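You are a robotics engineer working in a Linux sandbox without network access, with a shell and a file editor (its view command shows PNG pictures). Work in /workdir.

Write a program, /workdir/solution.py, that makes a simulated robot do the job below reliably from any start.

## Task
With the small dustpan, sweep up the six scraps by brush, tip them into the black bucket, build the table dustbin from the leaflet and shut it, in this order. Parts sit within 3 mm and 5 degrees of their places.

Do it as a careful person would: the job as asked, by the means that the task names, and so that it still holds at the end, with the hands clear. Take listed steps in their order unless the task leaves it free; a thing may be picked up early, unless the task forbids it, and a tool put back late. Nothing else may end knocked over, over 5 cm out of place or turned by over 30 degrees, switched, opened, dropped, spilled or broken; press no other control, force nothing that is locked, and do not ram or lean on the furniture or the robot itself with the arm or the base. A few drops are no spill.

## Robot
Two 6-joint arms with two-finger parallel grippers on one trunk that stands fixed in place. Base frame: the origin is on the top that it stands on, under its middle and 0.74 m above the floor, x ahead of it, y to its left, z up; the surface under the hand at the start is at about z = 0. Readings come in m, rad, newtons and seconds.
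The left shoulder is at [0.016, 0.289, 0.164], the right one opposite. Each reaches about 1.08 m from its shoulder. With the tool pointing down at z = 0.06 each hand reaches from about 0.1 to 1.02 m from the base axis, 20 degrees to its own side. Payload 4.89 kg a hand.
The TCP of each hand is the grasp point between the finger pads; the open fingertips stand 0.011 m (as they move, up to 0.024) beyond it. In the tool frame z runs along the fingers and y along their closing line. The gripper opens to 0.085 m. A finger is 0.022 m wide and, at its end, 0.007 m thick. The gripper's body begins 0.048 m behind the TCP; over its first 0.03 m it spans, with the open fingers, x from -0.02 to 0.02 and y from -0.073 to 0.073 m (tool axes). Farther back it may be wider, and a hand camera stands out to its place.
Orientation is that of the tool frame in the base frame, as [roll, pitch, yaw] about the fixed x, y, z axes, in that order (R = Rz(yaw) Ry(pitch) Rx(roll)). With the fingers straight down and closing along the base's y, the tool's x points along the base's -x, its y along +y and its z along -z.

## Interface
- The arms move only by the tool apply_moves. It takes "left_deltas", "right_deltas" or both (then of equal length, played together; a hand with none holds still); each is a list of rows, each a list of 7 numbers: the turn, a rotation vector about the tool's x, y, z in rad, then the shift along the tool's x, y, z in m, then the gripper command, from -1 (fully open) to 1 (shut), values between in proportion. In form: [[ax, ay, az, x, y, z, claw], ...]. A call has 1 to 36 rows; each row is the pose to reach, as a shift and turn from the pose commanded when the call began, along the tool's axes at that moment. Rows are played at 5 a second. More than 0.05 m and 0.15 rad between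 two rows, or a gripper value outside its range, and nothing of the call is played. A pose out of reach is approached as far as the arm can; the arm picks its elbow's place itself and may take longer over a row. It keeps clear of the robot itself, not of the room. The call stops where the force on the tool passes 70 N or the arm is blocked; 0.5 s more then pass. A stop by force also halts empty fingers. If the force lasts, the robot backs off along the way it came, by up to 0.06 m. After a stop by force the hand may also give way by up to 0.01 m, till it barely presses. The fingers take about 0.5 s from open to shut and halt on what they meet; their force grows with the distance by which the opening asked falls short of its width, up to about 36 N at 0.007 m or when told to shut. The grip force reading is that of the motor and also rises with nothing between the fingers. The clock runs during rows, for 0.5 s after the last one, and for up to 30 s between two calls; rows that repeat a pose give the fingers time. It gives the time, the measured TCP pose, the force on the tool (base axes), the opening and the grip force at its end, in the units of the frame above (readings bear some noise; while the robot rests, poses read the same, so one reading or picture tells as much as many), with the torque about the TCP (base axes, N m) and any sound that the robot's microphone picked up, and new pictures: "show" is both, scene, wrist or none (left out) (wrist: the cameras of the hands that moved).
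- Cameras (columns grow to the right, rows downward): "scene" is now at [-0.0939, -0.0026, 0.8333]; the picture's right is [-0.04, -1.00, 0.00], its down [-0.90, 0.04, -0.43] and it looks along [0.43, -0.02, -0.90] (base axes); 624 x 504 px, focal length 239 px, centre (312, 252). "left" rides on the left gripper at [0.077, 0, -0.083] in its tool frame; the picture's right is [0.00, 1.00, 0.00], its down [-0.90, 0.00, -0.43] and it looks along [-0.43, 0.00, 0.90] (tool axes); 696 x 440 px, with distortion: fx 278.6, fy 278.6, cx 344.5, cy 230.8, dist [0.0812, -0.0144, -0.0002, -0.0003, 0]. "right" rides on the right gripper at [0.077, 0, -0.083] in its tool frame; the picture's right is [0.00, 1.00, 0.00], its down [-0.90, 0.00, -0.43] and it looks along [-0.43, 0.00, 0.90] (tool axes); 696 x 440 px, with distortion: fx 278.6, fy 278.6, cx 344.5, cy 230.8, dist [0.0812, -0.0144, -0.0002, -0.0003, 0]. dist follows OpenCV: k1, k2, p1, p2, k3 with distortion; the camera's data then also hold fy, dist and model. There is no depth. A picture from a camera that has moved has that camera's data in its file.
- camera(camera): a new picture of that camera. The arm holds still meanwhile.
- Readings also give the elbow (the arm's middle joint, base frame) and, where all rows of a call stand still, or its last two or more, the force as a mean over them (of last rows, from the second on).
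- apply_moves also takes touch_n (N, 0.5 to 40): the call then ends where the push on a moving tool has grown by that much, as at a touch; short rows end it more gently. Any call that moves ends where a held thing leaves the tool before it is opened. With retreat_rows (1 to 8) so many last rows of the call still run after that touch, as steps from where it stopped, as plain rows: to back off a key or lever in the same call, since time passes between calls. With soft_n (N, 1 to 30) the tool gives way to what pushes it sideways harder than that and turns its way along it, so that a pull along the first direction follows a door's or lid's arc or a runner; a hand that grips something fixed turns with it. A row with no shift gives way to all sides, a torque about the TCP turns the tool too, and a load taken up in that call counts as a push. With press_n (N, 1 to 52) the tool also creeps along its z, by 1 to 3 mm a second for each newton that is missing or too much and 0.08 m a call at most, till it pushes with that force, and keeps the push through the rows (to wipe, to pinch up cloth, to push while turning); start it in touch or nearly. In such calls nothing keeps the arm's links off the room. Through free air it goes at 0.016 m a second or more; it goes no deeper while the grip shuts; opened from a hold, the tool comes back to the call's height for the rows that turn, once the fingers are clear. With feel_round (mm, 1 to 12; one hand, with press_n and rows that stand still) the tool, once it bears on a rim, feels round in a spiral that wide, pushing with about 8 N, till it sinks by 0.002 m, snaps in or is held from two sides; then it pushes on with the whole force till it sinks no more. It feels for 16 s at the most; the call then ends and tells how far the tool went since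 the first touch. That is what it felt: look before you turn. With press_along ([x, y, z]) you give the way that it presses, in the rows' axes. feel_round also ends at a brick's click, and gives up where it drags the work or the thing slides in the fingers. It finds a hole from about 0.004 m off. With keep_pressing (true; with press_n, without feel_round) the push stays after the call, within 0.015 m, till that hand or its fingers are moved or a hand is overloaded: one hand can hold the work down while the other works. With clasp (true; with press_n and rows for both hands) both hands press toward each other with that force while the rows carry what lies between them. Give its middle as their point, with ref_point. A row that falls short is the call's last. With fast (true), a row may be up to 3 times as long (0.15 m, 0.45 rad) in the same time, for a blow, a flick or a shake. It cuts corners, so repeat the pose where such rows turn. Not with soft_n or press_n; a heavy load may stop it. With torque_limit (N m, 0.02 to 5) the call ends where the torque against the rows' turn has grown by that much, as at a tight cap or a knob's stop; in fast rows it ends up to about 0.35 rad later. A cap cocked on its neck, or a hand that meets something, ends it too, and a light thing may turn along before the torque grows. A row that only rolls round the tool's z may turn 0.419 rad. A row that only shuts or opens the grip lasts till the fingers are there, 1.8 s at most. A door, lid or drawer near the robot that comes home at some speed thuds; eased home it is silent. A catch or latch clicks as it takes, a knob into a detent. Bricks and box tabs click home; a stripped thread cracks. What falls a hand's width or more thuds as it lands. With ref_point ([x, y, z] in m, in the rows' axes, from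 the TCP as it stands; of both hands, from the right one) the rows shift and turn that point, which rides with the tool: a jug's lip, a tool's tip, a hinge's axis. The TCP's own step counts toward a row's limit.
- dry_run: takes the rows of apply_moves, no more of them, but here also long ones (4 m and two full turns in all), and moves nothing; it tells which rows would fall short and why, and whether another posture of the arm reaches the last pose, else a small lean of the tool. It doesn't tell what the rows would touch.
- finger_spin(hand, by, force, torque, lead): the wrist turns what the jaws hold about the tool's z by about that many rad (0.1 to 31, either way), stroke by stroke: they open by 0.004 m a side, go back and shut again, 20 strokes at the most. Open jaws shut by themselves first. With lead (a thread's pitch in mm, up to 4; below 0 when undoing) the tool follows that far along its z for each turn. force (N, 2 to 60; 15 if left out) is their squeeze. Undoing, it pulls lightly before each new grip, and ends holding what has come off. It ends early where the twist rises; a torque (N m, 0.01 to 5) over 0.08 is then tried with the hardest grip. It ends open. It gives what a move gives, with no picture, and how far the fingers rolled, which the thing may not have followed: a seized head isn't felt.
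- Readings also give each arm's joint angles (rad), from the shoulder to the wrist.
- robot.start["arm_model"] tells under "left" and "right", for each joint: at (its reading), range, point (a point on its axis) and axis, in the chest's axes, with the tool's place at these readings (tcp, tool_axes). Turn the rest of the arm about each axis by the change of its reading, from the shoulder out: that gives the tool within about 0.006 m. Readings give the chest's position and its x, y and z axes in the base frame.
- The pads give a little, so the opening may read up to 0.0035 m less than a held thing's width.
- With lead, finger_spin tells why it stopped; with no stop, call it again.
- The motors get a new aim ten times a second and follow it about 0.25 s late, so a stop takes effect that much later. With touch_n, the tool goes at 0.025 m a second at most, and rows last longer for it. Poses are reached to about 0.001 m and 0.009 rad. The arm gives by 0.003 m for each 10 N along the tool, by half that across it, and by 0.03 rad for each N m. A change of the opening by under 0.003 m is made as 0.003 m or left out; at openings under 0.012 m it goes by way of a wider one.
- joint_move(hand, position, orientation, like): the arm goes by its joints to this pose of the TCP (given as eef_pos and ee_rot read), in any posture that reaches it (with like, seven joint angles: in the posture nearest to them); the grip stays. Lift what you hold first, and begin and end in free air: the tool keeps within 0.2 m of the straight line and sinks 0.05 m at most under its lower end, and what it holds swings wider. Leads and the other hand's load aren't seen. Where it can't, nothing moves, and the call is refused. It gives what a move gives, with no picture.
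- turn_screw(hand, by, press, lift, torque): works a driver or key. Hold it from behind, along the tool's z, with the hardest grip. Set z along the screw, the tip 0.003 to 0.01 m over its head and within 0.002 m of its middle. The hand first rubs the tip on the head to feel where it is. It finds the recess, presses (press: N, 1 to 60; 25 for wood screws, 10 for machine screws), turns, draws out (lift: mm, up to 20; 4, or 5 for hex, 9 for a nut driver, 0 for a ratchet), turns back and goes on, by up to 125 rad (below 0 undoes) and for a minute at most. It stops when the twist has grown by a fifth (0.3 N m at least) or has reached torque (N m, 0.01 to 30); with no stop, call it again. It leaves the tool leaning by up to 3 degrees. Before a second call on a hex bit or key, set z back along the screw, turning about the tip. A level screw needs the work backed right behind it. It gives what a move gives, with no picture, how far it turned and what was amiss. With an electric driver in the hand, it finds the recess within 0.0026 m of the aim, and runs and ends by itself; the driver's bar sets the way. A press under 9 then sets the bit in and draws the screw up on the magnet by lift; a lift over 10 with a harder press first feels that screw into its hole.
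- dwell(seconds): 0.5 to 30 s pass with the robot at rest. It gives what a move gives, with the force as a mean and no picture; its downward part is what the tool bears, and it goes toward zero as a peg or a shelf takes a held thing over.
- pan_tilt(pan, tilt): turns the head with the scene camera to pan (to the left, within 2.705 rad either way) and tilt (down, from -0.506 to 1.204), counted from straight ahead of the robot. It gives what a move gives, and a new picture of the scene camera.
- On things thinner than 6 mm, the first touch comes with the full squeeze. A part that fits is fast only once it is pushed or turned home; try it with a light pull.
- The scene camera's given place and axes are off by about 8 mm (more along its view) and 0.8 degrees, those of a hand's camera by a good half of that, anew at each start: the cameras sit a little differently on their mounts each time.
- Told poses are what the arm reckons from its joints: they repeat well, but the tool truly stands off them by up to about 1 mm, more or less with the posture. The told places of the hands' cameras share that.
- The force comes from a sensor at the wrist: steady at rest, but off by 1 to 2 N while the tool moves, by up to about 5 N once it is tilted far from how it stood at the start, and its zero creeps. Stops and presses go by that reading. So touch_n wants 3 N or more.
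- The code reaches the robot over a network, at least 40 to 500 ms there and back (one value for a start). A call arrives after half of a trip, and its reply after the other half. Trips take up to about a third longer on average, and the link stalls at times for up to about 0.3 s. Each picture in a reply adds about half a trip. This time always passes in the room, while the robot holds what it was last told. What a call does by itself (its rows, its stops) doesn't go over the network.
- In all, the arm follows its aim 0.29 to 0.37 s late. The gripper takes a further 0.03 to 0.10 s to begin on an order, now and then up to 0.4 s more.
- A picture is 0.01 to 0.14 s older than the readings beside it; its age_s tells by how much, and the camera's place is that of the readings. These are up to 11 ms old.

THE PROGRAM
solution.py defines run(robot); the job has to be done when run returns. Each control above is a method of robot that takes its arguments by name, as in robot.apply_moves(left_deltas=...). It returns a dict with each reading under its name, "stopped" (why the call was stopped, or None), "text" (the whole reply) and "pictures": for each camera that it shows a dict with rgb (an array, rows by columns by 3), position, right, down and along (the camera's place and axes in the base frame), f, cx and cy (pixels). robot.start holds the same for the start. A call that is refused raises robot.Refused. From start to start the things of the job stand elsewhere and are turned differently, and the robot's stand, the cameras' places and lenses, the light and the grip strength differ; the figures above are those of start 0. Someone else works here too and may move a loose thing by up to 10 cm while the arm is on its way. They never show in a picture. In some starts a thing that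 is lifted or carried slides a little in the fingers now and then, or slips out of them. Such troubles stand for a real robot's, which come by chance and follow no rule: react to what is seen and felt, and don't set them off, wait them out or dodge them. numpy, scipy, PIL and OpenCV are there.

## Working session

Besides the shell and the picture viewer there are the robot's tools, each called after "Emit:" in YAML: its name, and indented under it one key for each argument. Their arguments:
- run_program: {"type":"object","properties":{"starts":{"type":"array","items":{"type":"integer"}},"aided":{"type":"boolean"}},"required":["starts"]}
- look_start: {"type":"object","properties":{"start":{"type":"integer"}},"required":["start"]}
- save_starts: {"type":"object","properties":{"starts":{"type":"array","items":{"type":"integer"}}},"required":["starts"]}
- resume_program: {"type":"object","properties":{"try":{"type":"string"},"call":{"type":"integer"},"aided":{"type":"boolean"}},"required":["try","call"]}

Start 0 reads:
t: 0.0
left_eef_pos: [0.5498, 0.1116, 0.3105]
left_ee_rot: [3.141, 0.0, 3.142]
left_force: [0.0, 0.0, 0.0]
left_torque: [0.0, 0.0, 0.0]
left_finger_gap: 0.0851
left_finger_force: 0.1
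left_joint angles: [0.328, 0.169, 0.0, 1.478, 1.649, 1.571, 0.328]
left_elbow: [0.126, 0.3901, 0.583]
right_eef_pos: [0.4729, -0.3844, 0.2417]
right_ee_rot: [-3.138, 0.002, -3.141]
right_force: [0.0, 0.0, 0.0]
right_torque: [0.0, 0.0, 0.0]
right_finger_gap: 0.0851
right_finger_force: 0.2
right_joint angles: [-0.241, -0.209, 0.0, 2.028, 1.822, 1.574, -0.241]
right_elbow: [-0.0241, -0.392, 0.5802]
chest position: [-0.0001, 0.0001, 0.1638]
chest axes: [[1.0, -0.0004, 0.0], [0.0004, 1.0, 0.0], [0.0, 0.0, 1.0]]
head pan, tilt: [-0.04, 1.122]
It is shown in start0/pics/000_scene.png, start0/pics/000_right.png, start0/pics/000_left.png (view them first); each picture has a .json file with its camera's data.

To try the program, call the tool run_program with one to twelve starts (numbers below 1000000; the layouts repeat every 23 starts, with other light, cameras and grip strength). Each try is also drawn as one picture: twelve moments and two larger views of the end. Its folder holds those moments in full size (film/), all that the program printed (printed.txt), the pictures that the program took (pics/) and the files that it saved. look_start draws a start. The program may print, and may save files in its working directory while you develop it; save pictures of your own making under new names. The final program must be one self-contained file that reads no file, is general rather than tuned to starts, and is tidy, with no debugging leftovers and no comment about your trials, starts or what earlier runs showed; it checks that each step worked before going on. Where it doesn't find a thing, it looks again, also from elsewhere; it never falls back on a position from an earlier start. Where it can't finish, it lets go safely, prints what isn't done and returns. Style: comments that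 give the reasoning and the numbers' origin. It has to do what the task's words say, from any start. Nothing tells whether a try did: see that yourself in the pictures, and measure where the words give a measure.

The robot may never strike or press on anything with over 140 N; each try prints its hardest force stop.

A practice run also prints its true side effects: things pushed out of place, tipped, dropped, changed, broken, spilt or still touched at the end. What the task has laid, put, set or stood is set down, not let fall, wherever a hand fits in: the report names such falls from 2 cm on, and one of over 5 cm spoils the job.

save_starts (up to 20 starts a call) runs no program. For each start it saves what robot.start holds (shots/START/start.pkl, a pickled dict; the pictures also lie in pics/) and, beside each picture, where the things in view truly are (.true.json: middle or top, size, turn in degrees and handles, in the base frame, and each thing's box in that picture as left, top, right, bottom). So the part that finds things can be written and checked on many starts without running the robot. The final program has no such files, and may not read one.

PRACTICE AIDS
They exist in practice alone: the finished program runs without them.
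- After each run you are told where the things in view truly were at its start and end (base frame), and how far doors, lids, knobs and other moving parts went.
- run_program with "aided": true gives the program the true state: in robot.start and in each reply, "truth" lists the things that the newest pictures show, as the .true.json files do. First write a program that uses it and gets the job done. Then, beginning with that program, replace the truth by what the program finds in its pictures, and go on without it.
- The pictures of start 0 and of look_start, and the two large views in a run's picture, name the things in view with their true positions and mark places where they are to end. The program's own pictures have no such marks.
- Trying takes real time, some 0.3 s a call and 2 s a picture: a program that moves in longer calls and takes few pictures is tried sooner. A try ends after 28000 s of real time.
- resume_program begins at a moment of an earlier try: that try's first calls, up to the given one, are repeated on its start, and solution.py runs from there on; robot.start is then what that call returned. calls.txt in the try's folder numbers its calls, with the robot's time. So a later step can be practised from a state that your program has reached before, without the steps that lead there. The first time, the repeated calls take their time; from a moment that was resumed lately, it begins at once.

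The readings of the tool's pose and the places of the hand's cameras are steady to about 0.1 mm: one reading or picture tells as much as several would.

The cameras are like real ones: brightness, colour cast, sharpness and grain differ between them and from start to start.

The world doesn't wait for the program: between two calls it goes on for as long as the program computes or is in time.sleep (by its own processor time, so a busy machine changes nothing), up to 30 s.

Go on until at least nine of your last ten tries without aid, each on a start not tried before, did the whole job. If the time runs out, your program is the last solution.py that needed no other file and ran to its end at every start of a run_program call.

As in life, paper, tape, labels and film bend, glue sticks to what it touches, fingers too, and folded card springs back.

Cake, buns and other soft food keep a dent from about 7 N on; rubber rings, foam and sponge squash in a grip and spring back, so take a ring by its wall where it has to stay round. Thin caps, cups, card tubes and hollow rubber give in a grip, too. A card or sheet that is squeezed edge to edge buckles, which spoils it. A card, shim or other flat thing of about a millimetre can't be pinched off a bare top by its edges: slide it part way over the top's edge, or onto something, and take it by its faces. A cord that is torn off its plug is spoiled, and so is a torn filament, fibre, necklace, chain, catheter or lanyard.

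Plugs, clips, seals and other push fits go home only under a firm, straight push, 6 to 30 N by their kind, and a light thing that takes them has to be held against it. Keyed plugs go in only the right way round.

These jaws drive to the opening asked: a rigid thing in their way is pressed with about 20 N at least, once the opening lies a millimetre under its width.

```bash
cd /workdir; ls -laR . | head -50; cat start0/pics/*.json; nproc; free -g; python3 -c "import sys,cv2,scipy,numpy; print(sys.version,cv2.__version__,scipy.__version__,numpy.__version__)"; pip list 2>/dev/null
```

```text
.:
total 16
drwxr-xr-x  4 agent agent 4096 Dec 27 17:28 .
drwxr-xr-x 22 root  root  4096 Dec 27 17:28 ..
drwxr-xr-x  2 agent agent 4096 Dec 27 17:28 pics
drwxr-xr-x  3 agent agent 4096 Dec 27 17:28 start0

./pics:
total 8
drwxr-xr-x 2 agent agent 4096 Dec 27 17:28 .
drwxr-xr-x 4 agent agent 4096 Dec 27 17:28 ..

./start0:
total 12
drwxr-xr-x 3 agent agent 4096 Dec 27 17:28 .
drwxr-xr-x 4 agent agent 4096 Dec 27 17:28 ..
drwxr-xr-x 2 agent agent 4096 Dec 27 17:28 pics

./start0/pics:
total 1144
drwxr-xr-x 2 agent agent   4096 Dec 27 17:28 .
drwxr-xr-x 3 agent agent   4096 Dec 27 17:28 ..
-rw-r--r-- 1 agent agent    274 Jan  1  1970 000_left.json
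-rw-r--r-- 1 agent agent 379335 Jan  1  1970 000_left.png
-rw-r--r-- 1 agent agent    272 Jan  1  1970 000_right.json
-rw-r--r-- 1 agent agent 371078 Jan  1  1970 000_right.png
-rw-r--r-- 1 agent agent    197 Jan  1  1970 000_scene.json
-rw-r--r-- 1 agent agent 394851 Jan  1  1970 000_scene.png
{"position": [0.4733, 0.1112, 0.3936], "right": [0.0001, 1.0, -0.0002], "down": [0.9029, -0.0, 0.4299], "along": [0.4299, -0.0003, -0.9029], "f": 278.6, "cx": 344.5, "cy": 230.8, "fy": 278.6, "dist": [0.0812, -0.0144, -0.0002, -0.0003, 0], "model": "radial", "age_s": 0.021}{"position": [0.3959, -0.3839, 0.3241], "right": [0.0, 1.0, -0.0036], "down": [0.902, 0.0015, 0.4318], "along": [0.4318, -0.0033, -0.902], "f": 278.6, "cx": 344.5, "cy": 230.8, "fy": 278.6, "dist": [0.0812, -0.0144, -0.0002, -0.0003, 0], "model": "radial", "age_s": 0.031}{"position": [-0.0939, -0.0026, 0.8333], "right": [-0.0404, -0.9992, 0.0], "down": [-0.9, 0.0364, -0.4343], "along": [0.434, -0.0176, -0.9008], "f": 238.6, "cx": 312.0, "cy": 252.0, "age_s": 0.031}2
               total        used        free      shared  buff/cache   available
Mem:               3           0           3           0           0           3
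Swap:              0           0           0
3.13.15 (main, Aug  5 2026, 12:25:43) [GCC 15.3.0] 4.12.0 1.16.1 2.3.5
```

View /workdir/start0/pics/000_scene.png

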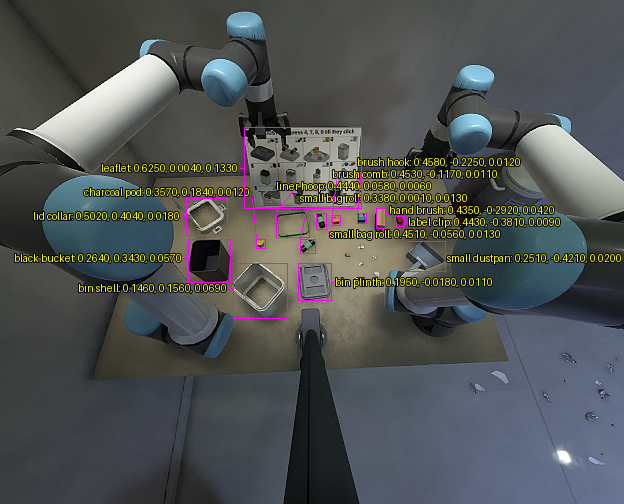

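View /workdir/start0/pics/000_left.png

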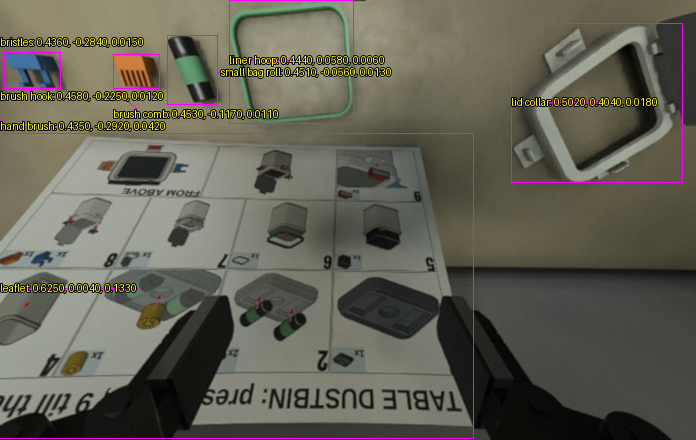

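View /workdir/start0/pics/000_right.png

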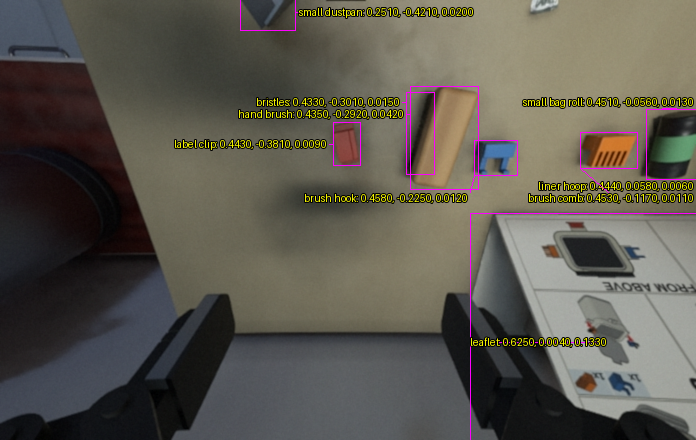

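Emit:
save_starts:
  starts: [0,1,2,3,4,5,6,7,8,9,10,11,12,13,14,15,16,17,18,19]

```text
shots/0: start.pkl, pics/000_scene.true.json, pics/000_right.true.json, pics/000_left.true.json
shots/1: start.pkl, pics/000_scene.true.json, pics/000_right.true.json, pics/000_left.true.json
shots/2: start.pkl, pics/000_scene.true.json, pics/000_right.true.json, pics/000_left.true.json
shots/3: start.pkl, pics/000_scene.true.json, pics/000_right.true.json, pics/000_left.true.json
shots/4: start.pkl, pics/000_scene.true.json, pics/000_right.true.json, pics/000_left.true.json
shots/5: start.pkl, pics/000_scene.true.json, pics/000_right.true.json, pics/000_left.true.json
shots/6: start.pkl, pics/000_scene.true.json, pics/000_right.true.json, pics/000_left.true.json
shots/7: start.pkl, pics/000_scene.true.json, pics/000_right.true.json, pics/000_left.true.json
shots/8: start.pkl, pics/000_scene.true.json, pics/000_right.true.json, pics/000_left.true.json
shots/9: start.pkl, pics/000_scene.true.json, pics/000_right.true.json, pics/000_left.true.json
shots/10: start.pkl, pics/000_scene.true.json, pics/000_right.true.json, pics/000_left.true.json
shots/11: start.pkl, pics/000_scene.true.json, pics/000_right.true.json, pics/000_left.true.json
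shots/12: start.pkl, pics/000_scene.true.json, pics/000_right.true.json, pics/000_left.true.json
shots/13: start.pkl, pics/000_scene.true.json, pics/000_right.true.json, pics/000_left.true.json
shots/14: start.pkl, pics/000_scene.true.json, pics/000_right.true.json, pics/000_left.true.json
shots/15: start.pkl, pics/000_scene.true.json, pics/000_right.true.json, pics/000_left.true.json
shots/16: start.pkl, pics/000_scene.true.json, pics/000_right.true.json, pics/000_left.true.json
shots/17: start.pkl, pics/000_scene.true.json, pics/000_right.true.json, pics/000_left.true.json
shots/18: start.pkl, pics/000_scene.true.json, pics/000_right.true.json, pics/000_left.true.json
shots/19: start.pkl, pics/000_scene.true.json, pics/000_right.true.json, pics/000_left.true.json
```

Emit:
look_start:
  start: 1

```text
t: 0.0
left_eef_pos: [0.525, 0.1979, 0.3121]
left_ee_rot: [-3.142, 0.0, -3.142]
left_force: [0.0, 0.0, 0.0]
left_torque: [0.0, 0.0, 0.0]
left_finger_gap: 0.0853
left_finger_force: 0.0
left_joint angles: [0.182, 0.016, 0.0, 1.644, 1.662, 1.571, 0.182]
left_elbow: [0.066, 0.412, 0.5892]
right_eef_pos: [0.5555, -0.2421, 0.2529]
right_ee_rot: [-3.142, 0.0, -3.142]
right_force: [0.0, 0.0, 0.0]
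right_torque: [0.0, 0.0, 0.0]
right_finger_gap: 0.0853
right_finger_force: 0.0
right_joint angles: [0.087, 0.066, 0.0, 1.744, 1.81, 1.571, 0.089]
right_elbow: [0.088, -0.4109, 0.588]
chest position: [0.0001, 0.0001, 0.1639]
chest axes: [[1.0, -0.0004, 0.0], [0.0004, 1.0, 0.0], [0.0, 0.0, 1.0]]
head pan, tilt: [0.007, 1.134]
pictures: runs/002_start1/pics/000_scene.png, runs/002_start1/pics/000_right.png, runs/002_start1/pics/000_left.png
```

```bash
cd /workdir; cat shots/0/pics/000_scene.true.json; echo; cat shots/0/pics/000_left.true.json | head -c 1500; echo; python3 -c "
import pickle
s=pickle.load(open('shots/0/start.pkl','rb'))
for k,v in s.items():
    if k=='pictures':
        for c,p in v.items(): print(c,{kk:(vv if kk!='rgb' else vv.shape) for kk,vv in p.items()})
    else: print(k,repr(v))
"
```

```text
{"time_s": 0.0, "things": [{"name": "small dustpan", "centre": [0.251, -0.421, 0.02], "size": [0.11, 0.171, 0.04], "yaw": 37.0, "tilt": 0, "foot_top_z": [0.0, 0.04], "box": [405, 241, 445, 271]}, {"name": "black bucket", "centre": [0.264, 0.343, 0.057], "size": [0.118, 0.098, 0.114], "yaw": -178.0, "tilt": 0, "foot_top_z": [0.0, 0.114], "box": [188, 239, 230, 282]}, {"name": "bin plinth", "centre": [0.195, -0.018, 0.011], "size": [0.13, 0.11, 0.022], "yaw": -175.0, "tilt": 0, "foot_top_z": [0.0, 0.022], "box": [298, 263, 331, 300]}, {"name": "small bag roll", "centre": [0.338, 0.001, 0.013], "size": [0.025, 0.06, 0.025], "yaw": -141.0, "tilt": 0, "foot_top_z": [0.0, 0.025], "box": [300, 239, 315, 253]}, {"name": "small bag roll", "centre": [0.451, -0.056, 0.013], "size": [0.025, 0.06, 0.025], "yaw": 103.0, "tilt": 0, "foot_top_z": [0.0, 0.025], "box": [316, 213, 326, 229]}, {"name": "charcoal pod", "centre": [0.357, 0.184, 0.012], "size": [0.028, 0.028, 0.024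], "yaw": 12.0, "tilt": 0, "foot_top_z": [0.0, 0.024], "box": [256, 239, 265, 248]}, {"name": "liner hoop", "centre": [0.444, 0.058, 0.006], "size": [0.128, 0.108, 0.012], "yaw": -84.0, "tilt": 0, "foot_top_z": [0.0, 0.012], "box": [276, 211, 309, 237]}, {"name": "bin shell", "centre": [0.146, 0.156, 0.069], "size": [0.137, 0.117, 0.138], "yaw": 50.0, "tilt": 0, "foot_top_z": [0.0, 0.138], "box": [233, 263, 287, 318]}, {"name": "lid collar", "centre": [0.502, 0.404, 0.018], "size": [0.186, 0.145, 0.036], "yaw": 39.0, "tilt": 0, "foot_top_z": [0.0, 0.036], "box": [186, 198, 227, 235]}, {"name": "brush comb", "centre": [0.453, -0.117, 0.011], "size": [0.029, 0.03, 0.022], "yaw": 1.0, "tilt": 0, "foot_top_z": [0.0, 0.022], "box": [332, 215, 340, 225]}, {"name": "brush hook", "centre": [0.458, -0.225, 0.012], "size": [0.031, 0.03, 0.024], "yaw": 180.0, "tilt": 0, "foot_top_z": [0.0, 0.024], "box": [357, 213, 366, 223]}, {"name": "label clip", "centre": [0.443, -0.381, 0.009], "size": [0.042, 0.018, 0.022], "yaw": -169.0, "tilt": 90, "foot_top_z": [0.0, 0.018], "box": [395, 216, 404, 226]}, {"name": "hand brush", "centre": [0.435, -0.292, 0.042], "size": [0.085, 0.034, 0.024], "yaw": -10.0, "tilt": 0, "foot_top_z": [0.03, 0.054], "box": [376, 208, 385, 228]}, {"name": "bristles", "centre": [0.433, -0.301, 0.015], "moves": "turns", "axis": [0.98, -0.17, 0.0], "pivot": [0.433, -0.301, 0.03], "now": -0.0, "shut_open": [-45.0, 45.0]}, {"name": "bristles", "centre": [0.436, -0.284, 0.015], "moves": "turns", "axis": [0.98, -0.17, 0.0], "pivot": [0.436, -0.284, 0.03], "now": -0.0, "shut_open": [-45.0, 45.0]}, {"name": "leaflet", "centre": [0.625, 0.004, 0.133], "size": [0.42, 0.193, 0.265], "yaw": -91.0, "tilt": 0, "foot_top_z": [0.0, 0.265], "box": [244, 127, 361, 208]}]}
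{"time_s": 0.0, "things": [{"name": "small dustpan", "centre": [0.251, -0.421, 0.02], "size": [0.11, 0.171, 0.04], "yaw": 37.0, "tilt": 0, "foot_top_z": [0.0, 0.04]}, {"name": "black bucket", "centre": [0.264, 0.343, 0.057], "size": [0.118, 0.098, 0.114], "yaw": -178.0, "tilt": 0, "foot_top_z": [0.0, 0.114]}, {"name": "bin plinth", "centre": [0.195, -0.018, 0.011], "size": [0.13, 0.11, 0.022], "yaw": -175.0, "tilt": 0, "foot_top_z": [0.0, 0.022]}, {"name": "small bag roll", "centre": [0.338, 0.001, 0.013], "size": [0.025, 0.06, 0.025], "yaw": -141.0, "tilt": 0, "foot_top_z": [0.0, 0.025]}, {"name": "small bag roll", "centre": [0.451, -0.056, 0.013], "size": [0.025, 0.06, 0.025], "yaw": 103.0, "tilt": 0, "foot_top_z": [0.0, 0.025], "box": [167, 35, 217, 104]}, {"name": "charcoal pod", "centre": [0.357, 0.184, 0.012], "size": [0.028, 0.028, 0.024], "yaw": 12.0, "tilt": 0, "foot_top_z": [0.0, 0.024]}, {"name": "liner hoop", "centre": [0.444, 0.058, 0.006], "size": [0.128, 0.108, 0.012], "yaw": -84.0, "tilt": 0, "foot_top_z": [0.0, 0.012], "box": [229, 0, 353, 123]}, {"name": "bin shell", "centre": [0.146, 0.156, 0.069], "size": [0.137, 0.117, 0.138], "yaw": 50.0, "tilt": 0, "foot_top_z": [0.0, 0.138]}, {"name": "lid collar", "centre": [0.502, 0.404, 0.018], "size": [0.186, 0.145, 0.036], "yaw": 39.0, "tilt": 0, "foot_top_z": [0.0, 0.036], "box": [511, 23, 682, 182]}, {"name": "brush comb", "centre": [0.453, -0.117, 0.011], "size": [0.029, 0.03, 0.022], "yaw": 1.0, "tilt": 0, "fo
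stopped None
text 't: 0.0\nleft_eef_pos: [0.5498, 0.1116, 0.3105]\nleft_ee_rot: [3.141, 0.0, 3.142]\nleft_force: [0.0, 0.0, 0.0]\nleft_torque: [0.0, 0.0, 0.0]\nleft_finger_gap: 0.0851\nleft_finger_force: 0.1\nleft_joint angles: [0.328, 0.169, 0.0, 1.478, 1.649, 1.571, 0.328]\nleft_elbow: [0.126, 0.3901, 0.583]\nright_eef_pos: [0.4729, -0.3844, 0.2417]\nright_ee_rot: [-3.138, 0.002, -3.141]\nright_force: [0.0, 0.0, 0.0]\nright_torque: [0.0, 0.0, 0.0]\nright_finger_gap: 0.0851\nright_finger_force: 0.2\nright_joint angles: [-0.241, -0.209, 0.0, 2.028, 1.822, 1.574, -0.241]\nright_elbow: [-0.0241, -0.392, 0.5802]\nchest position: [-0.0001, 0.0001, 0.1638]\nchest axes: [[1.0, -0.0004, 0.0], [0.0004, 1.0, 0.0], [0.0, 0.0, 1.0]]\nhead pan, tilt: [-0.04, 1.122]'
t 0.0
left_eef_pos [0.5498, 0.1116, 0.3105]
left_ee_rot [3.141, 0.0, 3.142]
left_force [0.0, 0.0, 0.0]
left_torque [0.0, 0.0, 0.0]
left_finger_gap 0.0851
left_finger_force 0.1
left_joint angles [0.328, 0.169, 0.0, 1.478, 1.649, 1.571, 0.328]
left_elbow [0.126, 0.3901, 0.583]
right_eef_pos [0.4729, -0.3844, 0.2417]
right_ee_rot [-3.138, 0.002, -3.141]
right_force [0.0, 0.0, 0.0]
right_torque [0.0, 0.0, 0.0]
right_finger_gap 0.0851
right_finger_force 0.2
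right_joint angles [-0.241, -0.209, 0.0, 2.028, 1.822, 1.574, -0.241]
right_elbow [-0.0241, -0.392, 0.5802]
chest position [-0.0001, 0.0001, 0.1638]
chest axes [[1.0, -0.0004, 0.0], [0.0004, 1.0, 0.0], [0.0, 0.0, 1.0]]
head pan, tilt [-0.04, 1.122]
scene {'position': array([-0.0939, -0.0026,  0.8333]), 'right': array([-0.0404, -0.9992,  0.    ]), 'down': array([-0.9   ,  0.0364, -0.4343]), 'along': array([ 0.434 , -0.0176, -0.9008]), 'f': 238.6, 'cx': 312.0, 'cy': 252.0, 'age_s': 0.031, 'rgb': (504, 624, 3)}
right {'position': array([ 0.3959, -0.3839,  0.3241]), 'right': array([ 0.    ,  1.    , -0.0036]), 'down': array([0.902 , 0.0015, 0.4318]), 'along': array([ 0.4318, -0.0033, -0.902 ]), 'f': 278.6, 'cx': 344.5, 'cy': 230.8, 'fy': 278.6, 'dist': array([ 0.0812, -0.0144, -0.0002, -0.0003,  0.    ]), 'model': 'radial', 'age_s': 0.031, 'rgb': (440, 696, 3)}
left {'position': array([0.4733, 0.1112, 0.3936]), 'right': array([ 1.e-04,  1.e+00, -2.e-04]), 'down': array([ 0.9029, -0.    ,  0.4299]), 'along': array([ 4.299e-01, -3.000e-04, -9.029e-01]), 'f': 278.6, 'cx': 344.5, 'cy': 230.8, 'fy': 278.6, 'dist': array([ 0.0812, -0.0144, -0.0002, -0.0003,  0.    ]), 'model': 'radial', 'age_s': 0.021, 'rgb': (440, 696, 3)}
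arm_model {'left': {'at': [0.32777, 0.17, 0.0, 1.47847, 1.64899, 1.57062, 0.3276], 'range': [[-2.96706, 2.96706], [-1.65806, 1.95477], [0.0, 0.0], [0.03491, 2.86234], [-1.15192, 4.76475], [-2.96706, 2.96706], [-3.05433, 3.05433]], 'point': [[0.06, 0.42, 0.0], [0.0156, 0.2893, 0.0], [0.0156, 0.2893, 0.0], [0.1258, 0.3902, 0.4189], [0.4958, 0.2644, 0.3885], [0.4549, 0.1442, 0.3885], [0.5497, 0.112, 0.2886]], 'axis': [[0.0, 0.0, -1.0], [0.3219, 0.9468, 0.0], [0.0, 0.0, 0.0], [0.3219, 0.9468, 0.0], [-0.3219, -0.9468, 0.0], [0.9468, -0.3219, 0.0006], [-0.0006, 0.0003, 1.0]], 'slides': [False, False, False, False, False, False, False], 'tcp': [0.5497, 0.1119, 0.1466], 'tool_axes': [[-1.0, 0.0001, -0.0006], [0.0001, 1.0, -0.0003], [0.0006, -0.0003, -1.0]]}, 'right': {'at': [-0.24086, -0.20874, 0.0, 2.0279, 1.82265, 1.57376, -0.2412], 'range': [[-2.96706, 2.96706], [-1.65806, 1.95477], [0.0, 0.0], [0.03491, 2.86234], [-1.15192, 4.76475], [-2.96706, 2.96706], [-3.05433, 3.05433]], 'point': [[0.06, -0.42, 0.0], [0.0929, -0.286, 0.0], [0.0929, -0.286, 0.0], [-0.0238, -0.3922, 0.4158], [0.3452, -0.4829, 0.3194], [0.3755, -0.3595, 0.3194], [0.4728, -0.3838, 0.2198]], 'axis': [[0.0, 0.0, 1.0], [0.2386, 0.9711, 0.0], [0.0, 0.0, 0.0], [0.2386, 0.9711, 0.0], [-0.2386, -0.9711, 0.0], [-0.9711, 0.2386, -0.0034], [0.0026, -0.0037, -1.0]], 'slides': [False, False, False, False, False, False, False], 'tcp': [0.4732, -0.3843, 0.0777], 'tool_axes': [[-1.0, -0.0003, -0.0026], [-0.0003, 1.0, -0.0037], [0.0026, -0.0037, -1.0]]}}
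```

View /workdir/runs/002_start1/pics/000_scene.png

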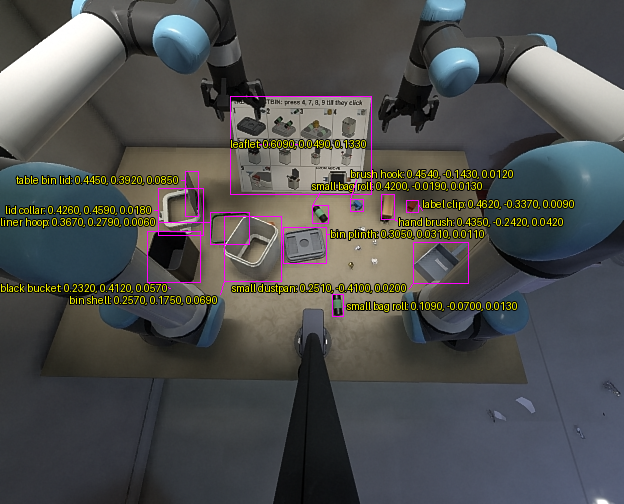

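Emit:
save_starts:
  starts: [20,21,22]

```text
shots/20: start.pkl, pics/000_scene.true.json, pics/000_right.true.json, pics/000_left.true.json
shots/21: start.pkl, pics/000_scene.true.json, pics/000_right.true.json, pics/000_left.true.json
shots/22: start.pkl, pics/000_scene.true.json, pics/000_right.true.json, pics/000_left.true.json
```

```bash
cd /workdir; cat > layouts.py <<'E'
import json,glob
for s in range(23):
    th={}
    for c in ['scene','left','right']:
        d=json.load(open(f'shots/{s}/pics/000_{c}.true.json'))
        for t in d['things']:
            th[(t['name'],tuple(t['centre']))]=t
    print('---',s)
    for (n,c),t in sorted(th.items()):
        if n=='bristles': continue
        print('  ',n,c,t.get('size'),t.get('yaw'),t.get('tilt'), {k:v for k,v in t.items() if k not in('name','centre','size','yaw','tilt','box','foot_top_z')} or '')
E
python3 layouts.py | head -100
python3 - <<'E'
from PIL import Image
W=Image.new('RGB',(4*500,3*330))
for i in range(12):
    im=Image.open(f'/workdir/shots/{i}/pics/000_scene.png').crop((110,70,510,340)).resize((500,330),Image.LANCZOS)
    W.paste(im,((i%4)*500,(i//4)*330))
W.save('/workdir/pics/m1.png')
E
```

```text
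--- 0
   bin plinth (0.195, -0.018, 0.011) [0.13, 0.11, 0.022] -175.0 0 
   bin shell (0.146, 0.156, 0.069) [0.137, 0.117, 0.138] 50.0 0 
   black bucket (0.264, 0.343, 0.057) [0.118, 0.098, 0.114] -178.0 0 
   brush comb (0.453, -0.117, 0.011) [0.029, 0.03, 0.022] 1.0 0 
   brush hook (0.458, -0.225, 0.012) [0.031, 0.03, 0.024] 180.0 0 
   charcoal pod (0.357, 0.184, 0.012) [0.028, 0.028, 0.024] 12.0 0 
   hand brush (0.435, -0.292, 0.042) [0.085, 0.034, 0.024] -10.0 0 
   label clip (0.443, -0.381, 0.009) [0.042, 0.018, 0.022] -169.0 90 
   leaflet (0.625, 0.004, 0.133) [0.42, 0.193, 0.265] -91.0 0 
   lid collar (0.502, 0.404, 0.018) [0.186, 0.145, 0.036] 39.0 0 
   liner hoop (0.444, 0.058, 0.006) [0.128, 0.108, 0.012] -84.0 0 
   small bag roll (0.338, 0.001, 0.013) [0.025, 0.06, 0.025] -141.0 0 
   small bag roll (0.451, -0.056, 0.013) [0.025, 0.06, 0.025] 103.0 0 
   small dustpan (0.251, -0.421, 0.02) [0.11, 0.171, 0.04] 37.0 0 
--- 1
   bin plinth (0.305, 0.031, 0.011) [0.13, 0.11, 0.022] 102.0 0 
   bin shell (0.257, 0.175, 0.069) [0.137, 0.117, 0.138] 156.0 0 
   black bucket (0.232, 0.412, 0.057) [0.118, 0.098, 0.114] -2.0 0 
   brush comb (0.368, 0.144, 0.008) [0.029, 0.03, 0.022] -56.0 43 
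   brush hook (0.454, -0.143, 0.012) [0.031, 0.03, 0.024] -46.0 0 
   charcoal pod (0.348, 0.179, 0.012) [0.028, 0.028, 0.024] -18.0 0 
   hand brush (0.435, -0.242, 0.042) [0.085, 0.034, 0.024] -10.0 0 
   label clip (0.462, -0.337, 0.009) [0.042, 0.018, 0.022] -35.0 90 
   leaflet (0.609, 0.049, 0.133) [0.42, 0.193, 0.265] -90.0 0 
   lid collar (0.426, 0.459, 0.018) [0.186, 0.145, 0.036] -164.0 0 
   liner hoop (0.367, 0.279, 0.006) [0.128, 0.108, 0.012] -84.0 0 
   small bag roll (0.109, -0.07, 0.013) [0.025, 0.06, 0.025] -85.0 0 
   small bag roll (0.42, -0.019, 0.013) [0.025, 0.06, 0.025] 123.0 0 
   small dustpan (0.251, -0.41, 0.02) [0.11, 0.171, 0.04] -141.0 0 
   table bin lid (0.445, 0.392, 0.085) None None None {'handles': [[0.447, 0.385, 0.148]], 'moves': 'turns', 'axis': [0.96, 0.27, 0.0], 'pivot': [0.444, 0.396, 0.032], 'now': 96.0, 'shut_open': [0.0, 96.0]}
--- 2
   bin plinth (0.218, 0.0, 0.011) [0.13, 0.11, 0.022] -125.0 0 
   bin shell (0.245, 0.188, 0.069) [0.137, 0.117, 0.138] 87.0 0 
   black bucket (0.258, 0.391, 0.057) [0.118, 0.098, 0.114] 120.0 0 
   brush comb (0.438, -0.235, 0.011) [0.029, 0.03, 0.022] -85.0 0 
   brush hook (0.397, -0.028, 0.012) [0.031, 0.03, 0.024] 20.0 0 
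   charcoal pod (0.367, 0.3, 0.012) [0.028, 0.028, 0.024] -115.0 0 
   hand brush (0.435, -0.292, 0.042) [0.085, 0.034, 0.024] -10.0 0 
   label clip (0.361, -0.094, 0.009) [0.042, 0.018, 0.022] 104.0 90 
   leaflet (0.614, 0.018, 0.133) [0.42, 0.193, 0.265] -90.0 0 
   lid collar (0.536, 0.39, 0.018) [0.186, 0.145, 0.036] 161.0 0 
   liner hoop (0.401, 0.17, 0.006) [0.128, 0.108, 0.012] -110.0 0 
   small bag roll (0.356, 0.044, 0.013) [0.025, 0.06, 0.025] -116.0 0 
   small bag roll (0.367, -0.257, 0.013) [0.025, 0.06, 0.025] -55.0 0 
   small dustpan (0.277, -0.431, 0.02) [0.11, 0.171, 0.04] 163.0 0 
   table bin lid (0.513, 0.323, 0.085) None None None {'handles': [[0.511, 0.317, 0.148]], 'moves': 'turns', 'axis': [0.95, -0.32, 0.0], 'pivot': [0.515, 0.327, 0.032], 'now': 96.0, 'shut_open': [0.0, 96.0]}
--- 3
   bin plinth (0.265, -0.009, 0.011) [0.13, 0.11, 0.022] 171.0 0 
   bin shell (0.304, 0.108, 0.069) [0.137, 0.117, 0.138] -25.0 0 
   black bucket (0.226, 0.39, 0.057) [0.118, 0.098, 0.114] 167.0 0 
   brush comb (0.516, -0.265, 0.011) [0.029, 0.03, 0.022] -44.0 0 
   brush hook (0.465, 0.027, 0.012) [0.031, 0.03, 0.024] -171.0 0 
   charcoal pod (0.39, -0.03, 0.012) [0.028, 0.028, 0.024] 177.0 0 
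   hand brush (0.435, -0.292, 0.042) [0.085, 0.034, 0.024] -10.0 0 
   label clip (0.372, -0.148, 0.009) [0.042, 0.018, 0.022] 173.0 90 
   leaflet (0.614, 0.018, 0.133) [0.42, 0.193, 0.265] -90.0 0 
   lid collar (0.461, 0.42, 0.018) [0.186, 0.145, 0.036] 20.0 0 
   liner hoop (0.458, 0.147, 0.006) [0.128, 0.108, 0.012] -84.0 0 
   small bag roll (0.326, 0.274, 0.013) [0.025, 0.06, 0.025] -170.0 0 
   small bag roll (0.398, 0.09, 0.013) [0.025, 0.06, 0.025] -171.0 0 
   small dustpan (0.23, -0.369, 0.02) [0.11, 0.171, 0.04] -37.0 0 
   table bin lid (0.437, 0.486, 0.085) None None None {'handles': [[0.435, 0.493, 0.148]], 'moves': 'turns', 'axis': [-0.94, -0.35, 0.0], 'pivot': [0.439, 0.482, 0.032], 'now': 96.0, 'shut_open': [0.0, 96.0]}
--- 4
   bin plinth (0.149, -0.18, 0.011) [0.13, 0.11, 0.022] 64.0 0 
   bin shell (0.149, 0.048, 0.069) [0.137, 0.117, 0.138] 137.0 0 
   black bucket (0.202, 0.244, 0.057) [0.118, 0.098, 0.114] 133.0 0 
   brush comb (0.309, -0.549, 0.011) [0.029, 0.03, 0.022] -120.0 0 
   charcoal pod (0.367, -0.498, 0.012) [0.028, 0.028, 0.024] -169.0 0 
   hand brush (0.385, -0.442, 0.042) [0.085, 0.034, 0.024] -10.0 0 
   label clip (0.294, -0.096, 0.009) [0.042, 0.018, 0.022] -150.0 90 
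   leaflet (0.565, -0.158, 0.133) [0.42, 0.193, 0.265] -89.0 0 
   lid collar (0.458, 0.222, 0.018) [0.186, 0.145, 0.036] 25.0 0 
   liner hoop (0.393, -0.023, 0.006) [0.128, 0.108, 0.012] -88.0 0 
   small bag roll (0.309, -0.225, 0.013) [0.025, 0.06, 0.025] 167.0 0 
   small bag roll (0.41, -0.307, 0.013) [0.025, 0.06, 0.025] 62.0 0 
   small dustpan (0.133, -0.637, 0.02) [0.11, 0.171, 0.04] 75.0 0 
   table bin lid (0.429, 0.285, 0.085) None None None {'handles': [[0.426, 0.292, 0.148]], 'moves': 'turns', 'axis': [-0.91, -0.42, 0.0], 'pivot': [0.431, 0.281, 0.032], 'now': 96.0, 'shut_open': [0.0, 96.0]}
--- 5
   bin plinth (0.241, 0.092, 0.011) [0.13, 0.11, 0.022] -156.0 0 
   bin shell (0.238, 0.296, 0.069) [0.137, 0.117, 0.138] -86.0 0 
   black bucket (0.323, 0.497, 0.057) [0.118, 0.098, 0.114] 112.0 0 
   brush comb (0.356, 0.071, 0.011) [0.029, 0.03, 0.022] -105.0 0 
   brush hook (0.381, 0.011, 0.012) [0.031, 0.03, 0.024] 40.0 0 
   charcoal pod (0.37, -0.044, 0.012) [0.028, 0.028, 0.024] -15.0 0 
   hand brush (0.435, -0.192, 0.042) [0.085, 0.034, 0.024] -10.0 0 
   label clip (0.453, 0.072, 0.009) [0.042, 0.018, 0.022] -20.0 90 
   leaflet (0.614, 0.118, 0.133) [0.42, 0.193, 0.265] -90.0 0 
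   lid collar (0.563, 0.449, 0.018) [0.186, 0.145, 0.036] 6.0 0 
   liner hoop (0.41, 0.241, 0.006) [0.128, 0.108, 0.012] -101.0 0 
   small bag roll (0.403, -0.121, 0.013) [0.025, 0.06, 0.025] -145.0 0 
   small bag roll (0.534, -0.17, 0.013) [0.025, 0.06, 0.025] -54.0 0 
   small dustpan (0.195, -0.226, 0.02) [0.11, 0.171, 0.04] -93.0 0 
   table bin lid (0.556, 0.518, 0.085) None None None {'handles': [[0.555, 0.525, 0.148]], 'moves': 'turns', 'axis': [-0.99, -0.11, 0.0], 'pivot': [0.556, 0.514, 0.032], 'now': 96.0, 'shut_open': [0.0, 96.0]}
--- 6
   bin plinth (0.27, 0.098, 0.011) [0.13, 0.11, 0.022] -90.0 0 
   bin shell (0.223, 0.268, 0.069) [0.137, 0.117, 0.138] 173.0 0 
   black bucket (0.25, 0.52, 0.057) [0.118, 0.098, 0.114] -151.0 0 
   brush comb (0.351, -0.172, 0.011) [0.029, 0.03, 0.022] 146.0 0 
   brush hook (0.494, -0.162, 0.012) [0.031, 0.03, 0.024] -161.0 0 Traceback (most recent call last):
  File "/workdir/layouts.py", line 11, in <module>
    print('  ',n,c,t.get('size'),t.get('yaw'),t.get('tilt'), {k:v for k,v in t.items() if k not in('name','centre','size','yaw','tilt','box','foot_top_z')} or '')
    ~~~~~^^^^^^^^^^^^^^^^^^^^^^^^^^^^^^^^^^^^^^^^^^^^^^^^^^^^^^^^^^^^^^^^^^^^^^^^^^^^^^^^^^^^^^^^^^^^^^^^^^^^^^^^^^^^^^^^^^^^^^^^^^^^^^^^^^^^^^^^^^^^^^^^^^^^^^^^^
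BrokenPipeError: [Errno 32] Broken pipe
```

View /workdir/pics/m1.png

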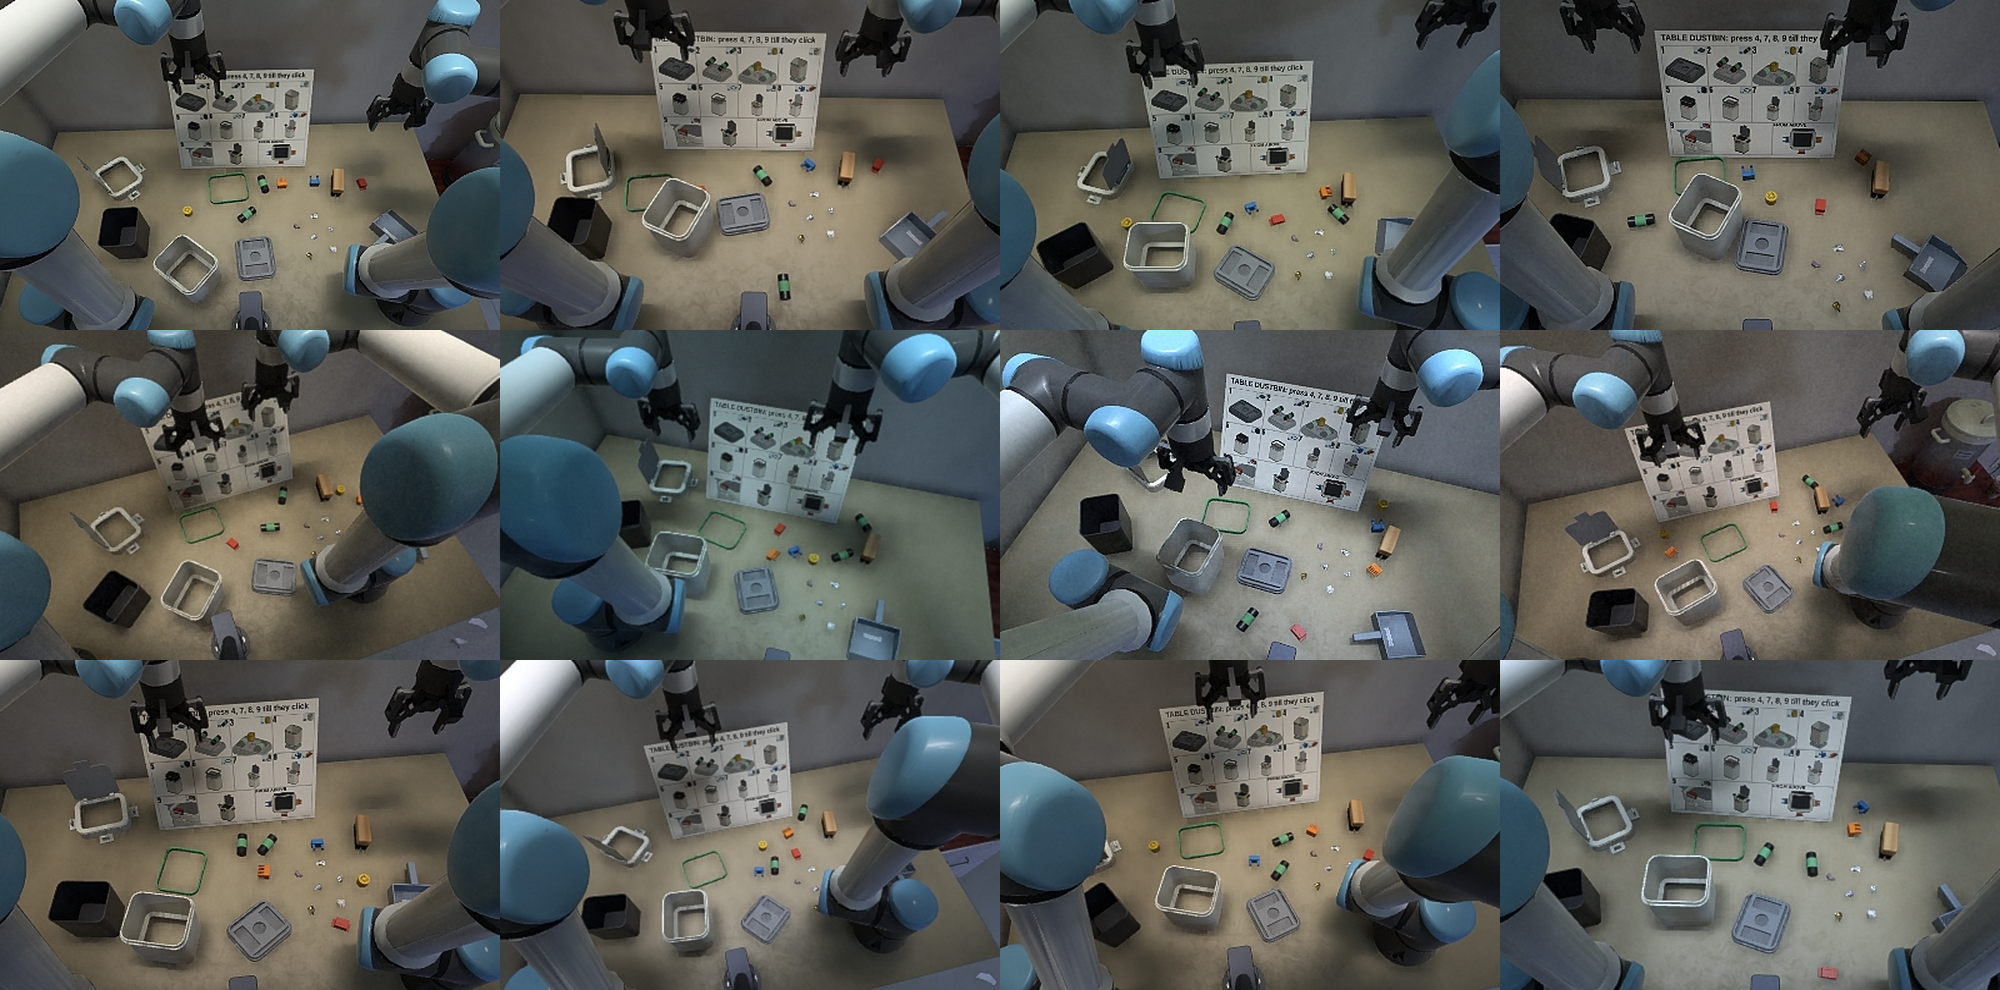

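```bash
cd /workdir; cat > plotlay.py <<'E'
import json,glob,cv2,numpy as np,pickle
tiles=[]
S=380
for s in range(23):
    th={}
    for c in ['scene','left','right']:
        d=json.load(open(f'shots/{s}/pics/000_{c}.true.json'))
        for t in d['things']:
            th[(t['name'],tuple(t['centre']))]=t
    im=np.full((330,520,3),255,np.uint8)
    P=lambda x,y:(int(260-y*S*0.95),int(310-x*S*0.95))
    for y in(.42,-.42): cv2.circle(im,P(.06,y),int(.075*S),(200,150,50),-1)
    cv2.circle(im,P(0,0),4,(0,0,0),-1)
    names=set()
    for (n,c),t in th.items():
        if 'size' not in t:
            if 'lid' in n: cv2.circle(im,P(*c[:2]),3,(0,0,255),-1)
            continue
        names.add(n)
        a=np.radians(t['yaw']);R=np.array([[np.cos(a),-np.sin(a)],[np.sin(a),np.cos(a)]])
        sx,sy=t['size'][0]/2,t['size'][1]/2
        pts=np.array([P(*(np.array(c[:2])+R@np.array(q))) for q in [(sx,sy),(-sx,sy),(-sx,-sy),(sx,-sy)]])
        col={'brush comb':(0,140,255),'brush hook':(255,80,0),'label clip':(0,0,255),'charcoal pod':(0,200,220),'small bag roll':(0,160,0),'liner hoop':(0,160,0),'hand brush':(40,80,140),'small dustpan':(200,100,100)}.get(n,(0,0,0))
        cv2.polylines(im,[pts],True,col,1,cv2.LINE_AA)
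        ax=np.array([0,sy]) if n=='small dustpan' else np.array([sx,0])
        cv2.line(im,P(*c[:2]),P(*(np.array(c[:2])+R@ax)),col,1)
        if t['tilt'] not in (0,) and n!='label clip' or (n=='label clip' and t['tilt']!=90): print(s,n,t)
        if t['size'][0]>.1 and n not in('leaflet',): cv2.putText(im,n.split()[-1][:4],P(*c[:2]),0,.35,(0,0,0))
    cv2.putText(im,str(s),(5,20),0,.7,(0,0,0),2)
    tiles.append(im)
    st=pickle.load(open(f'shots/{s}/start.pkl','rb'))
    print(s,len(th),[ (th[k]['centre'],th[k]['yaw']) for k in th if k[0] in('leaflet','hand brush')], st['left_eef_pos'],st['right_eef_pos'],round(st['pictures']['scene']['f']),round(st['pictures']['left']['f']),round(st['pictures']['right']['f']), st['pictures']['left']['rgb'].shape)
tiles.append(tiles[0]*0)
cv2.imwrite('pics/lay.png',np.vstack([np.hstack(tiles[i*4:i*4+4]) for i in range(6)]))
E
python3 plotlay.py
```

```text
0 16 [([0.435, -0.292, 0.042], -10.0), ([0.625, 0.004, 0.133], -91.0)] [0.5498, 0.1116, 0.3105] [0.4729, -0.3844, 0.2417] 239 279 279 (440, 696, 3)
1 brush comb {'name': 'brush comb', 'centre': [0.368, 0.144, 0.008], 'size': [0.029, 0.03, 0.022], 'yaw': -56.0, 'tilt': 43, 'foot_top_z': [-0.01, 0.026]}
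1 16 [([0.435, -0.242, 0.042], -10.0), ([0.609, 0.049, 0.133], -90.0)] [0.525, 0.1979, 0.3121] [0.5555, -0.2421, 0.2529] 287 279 279 (440, 696, 3)
2 16 [([0.614, 0.018, 0.133], -90.0), ([0.435, -0.292, 0.042], -10.0)] [0.5447, 0.1344, 0.3198] [0.6316, -0.469, 0.3277] 287 279 279 (440, 696, 3)
3 16 [([0.435, -0.292, 0.042], -10.0), ([0.614, 0.018, 0.133], -90.0)] [0.5929, 0.2985, 0.2847] [0.5304, -0.183, 0.3051] 319 279 279 (440, 696, 3)
4 15 [([0.565, -0.158, 0.133], -89.0), ([0.385, -0.442, 0.042], -10.0)] [0.4689, -0.0733, 0.2457] [0.5139, -0.282, 0.2718] 234 279 279 (440, 696, 3)
5 16 [([0.614, 0.118, 0.133], -90.0), ([0.435, -0.192, 0.042], -10.0)] [0.5175, 0.3793, 0.2552] [0.474, -0.0212, 0.3416] 259 279 279 (440, 696, 3)
6 16 [([0.618, 0.11, 0.133], -87.0), ([0.435, -0.192, 0.042], -10.0)] [0.2972, 0.2501, 0.2761] [0.5567, -0.069, 0.2571] 277 279 279 (440, 696, 3)
7 16 [([0.61, -0.063, 0.133], -90.0), ([0.435, -0.392, 0.042], -10.0)] [0.4749, 0.0187, 0.3002] [0.4134, -0.4824, 0.3157] 235 279 279 (440, 696, 3)
8 16 [([0.612, -0.026, 0.133], -90.0), ([0.435, -0.342, 0.042], -10.0)] [0.5529, 0.0921, 0.2725] [0.5049, -0.4019, 0.2955] 299 279 279 (440, 696, 3)
9 16 [([0.614, -0.082, 0.133], -90.0), ([0.435, -0.392, 0.042], -10.0)] [0.5609, -0.0098, 0.3287] [0.5311, -0.5224, 0.2885] 237 279 279 (440, 696, 3)
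10 16 [([0.616, -0.097, 0.133], -89.0), ([0.435, -0.392, 0.042], -10.0)] [0.5582, -0.0576, 0.3177] [0.4418, -0.5167, 0.3386] 262 279 279 (440, 696, 3)
11 16 [([0.613, 0.043, 0.133], -93.0), ([0.435, -0.292, 0.042], -10.0)] [0.5363, 0.1649, 0.2567] [0.5956, -0.2778, 0.3251] 313 279 279 (440, 696, 3)
12 16 [([0.62, -0.031, 0.133], -92.0), ([0.435, -0.342, 0.042], -10.0)] [0.5508, 0.1043, 0.3198] [0.5432, -0.4938, 0.2652] 295 279 279 (440, 696, 3)
13 16 [([0.622, 0.121, 0.133], -88.0), ([0.435, -0.192, 0.042], -10.0)] [0.3916, 0.2686, 0.2857] [0.4736, -0.0327, 0.2918] 293 279 279 (440, 696, 3)
14 16 [([0.435, -0.292, 0.042], -10.0), ([0.614, 0.018, 0.133], -90.0)] [0.547, 0.1267, 0.3489] [0.6029, -0.346, 0.2596] 309 279 279 (440, 696, 3)
15 bin shell {'name': 'bin shell', 'centre': [0.286, 0.144, 0.075], 'size': [0.137, 0.117, 0.138], 'yaw': 61.0, 'tilt': 6, 'foot_top_z': [0.0, 0.151], 'box': [681, -14, 731, -2]}
15 16 [([0.435, -0.242, 0.042], -10.0), ([0.622, 0.081, 0.133], -92.0)] [0.4908, 0.2701, 0.335] [0.5204, -0.2092, 0.3338] 282 279 279 (440, 696, 3)
16 16 [([0.614, -0.082, 0.133], -90.0), ([0.435, -0.392, 0.042], -10.0)] [0.5601, 0.0338, 0.3043] [0.513, -0.282, 0.2715] 282 279 279 (440, 696, 3)
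17 16 [([0.614, 0.118, 0.133], -90.0), ([0.435, -0.192, 0.042], -10.0)] [0.3829, 0.2804, 0.2515] [0.5597, -0.0352, 0.2568] 259 279 279 (440, 696, 3)
18 15 [([0.435, -0.242, 0.042], -10.0), ([0.614, 0.03, 0.133], -90.0)] [0.6677, 0.359, 0.2458] [0.5471, -0.2543, 0.3243] 285 279 279 (440, 696, 3)
19 16 [([0.603, -0.016, 0.133], -85.0), ([0.435, -0.292, 0.042], -10.0)] [0.6231, 0.0489, 0.2725] [0.6532, -0.282, 0.2717] 304 279 279 (440, 696, 3)
20 16 [([0.435, -0.392, 0.042], -10.0), ([0.614, -0.082, 0.133], -90.0)] [0.5601, -0.0344, 0.3256] [0.4598, -0.4429, 0.248] 317 279 279 (440, 696, 3)
21 15 [([0.616, 0.047, 0.133], -92.0), ([0.435, -0.292, 0.042], -10.0)] [0.661, 0.0896, 0.2807] [0.6218, -0.4763, 0.2654] 288 279 279 (440, 696, 3)
22 16 [([0.435, -0.192, 0.042], -10.0)] [0.2927, 0.2556, 0.2405] [0.6537, -0.2819, 0.2715] 261 279 279 (440, 696, 3)
```

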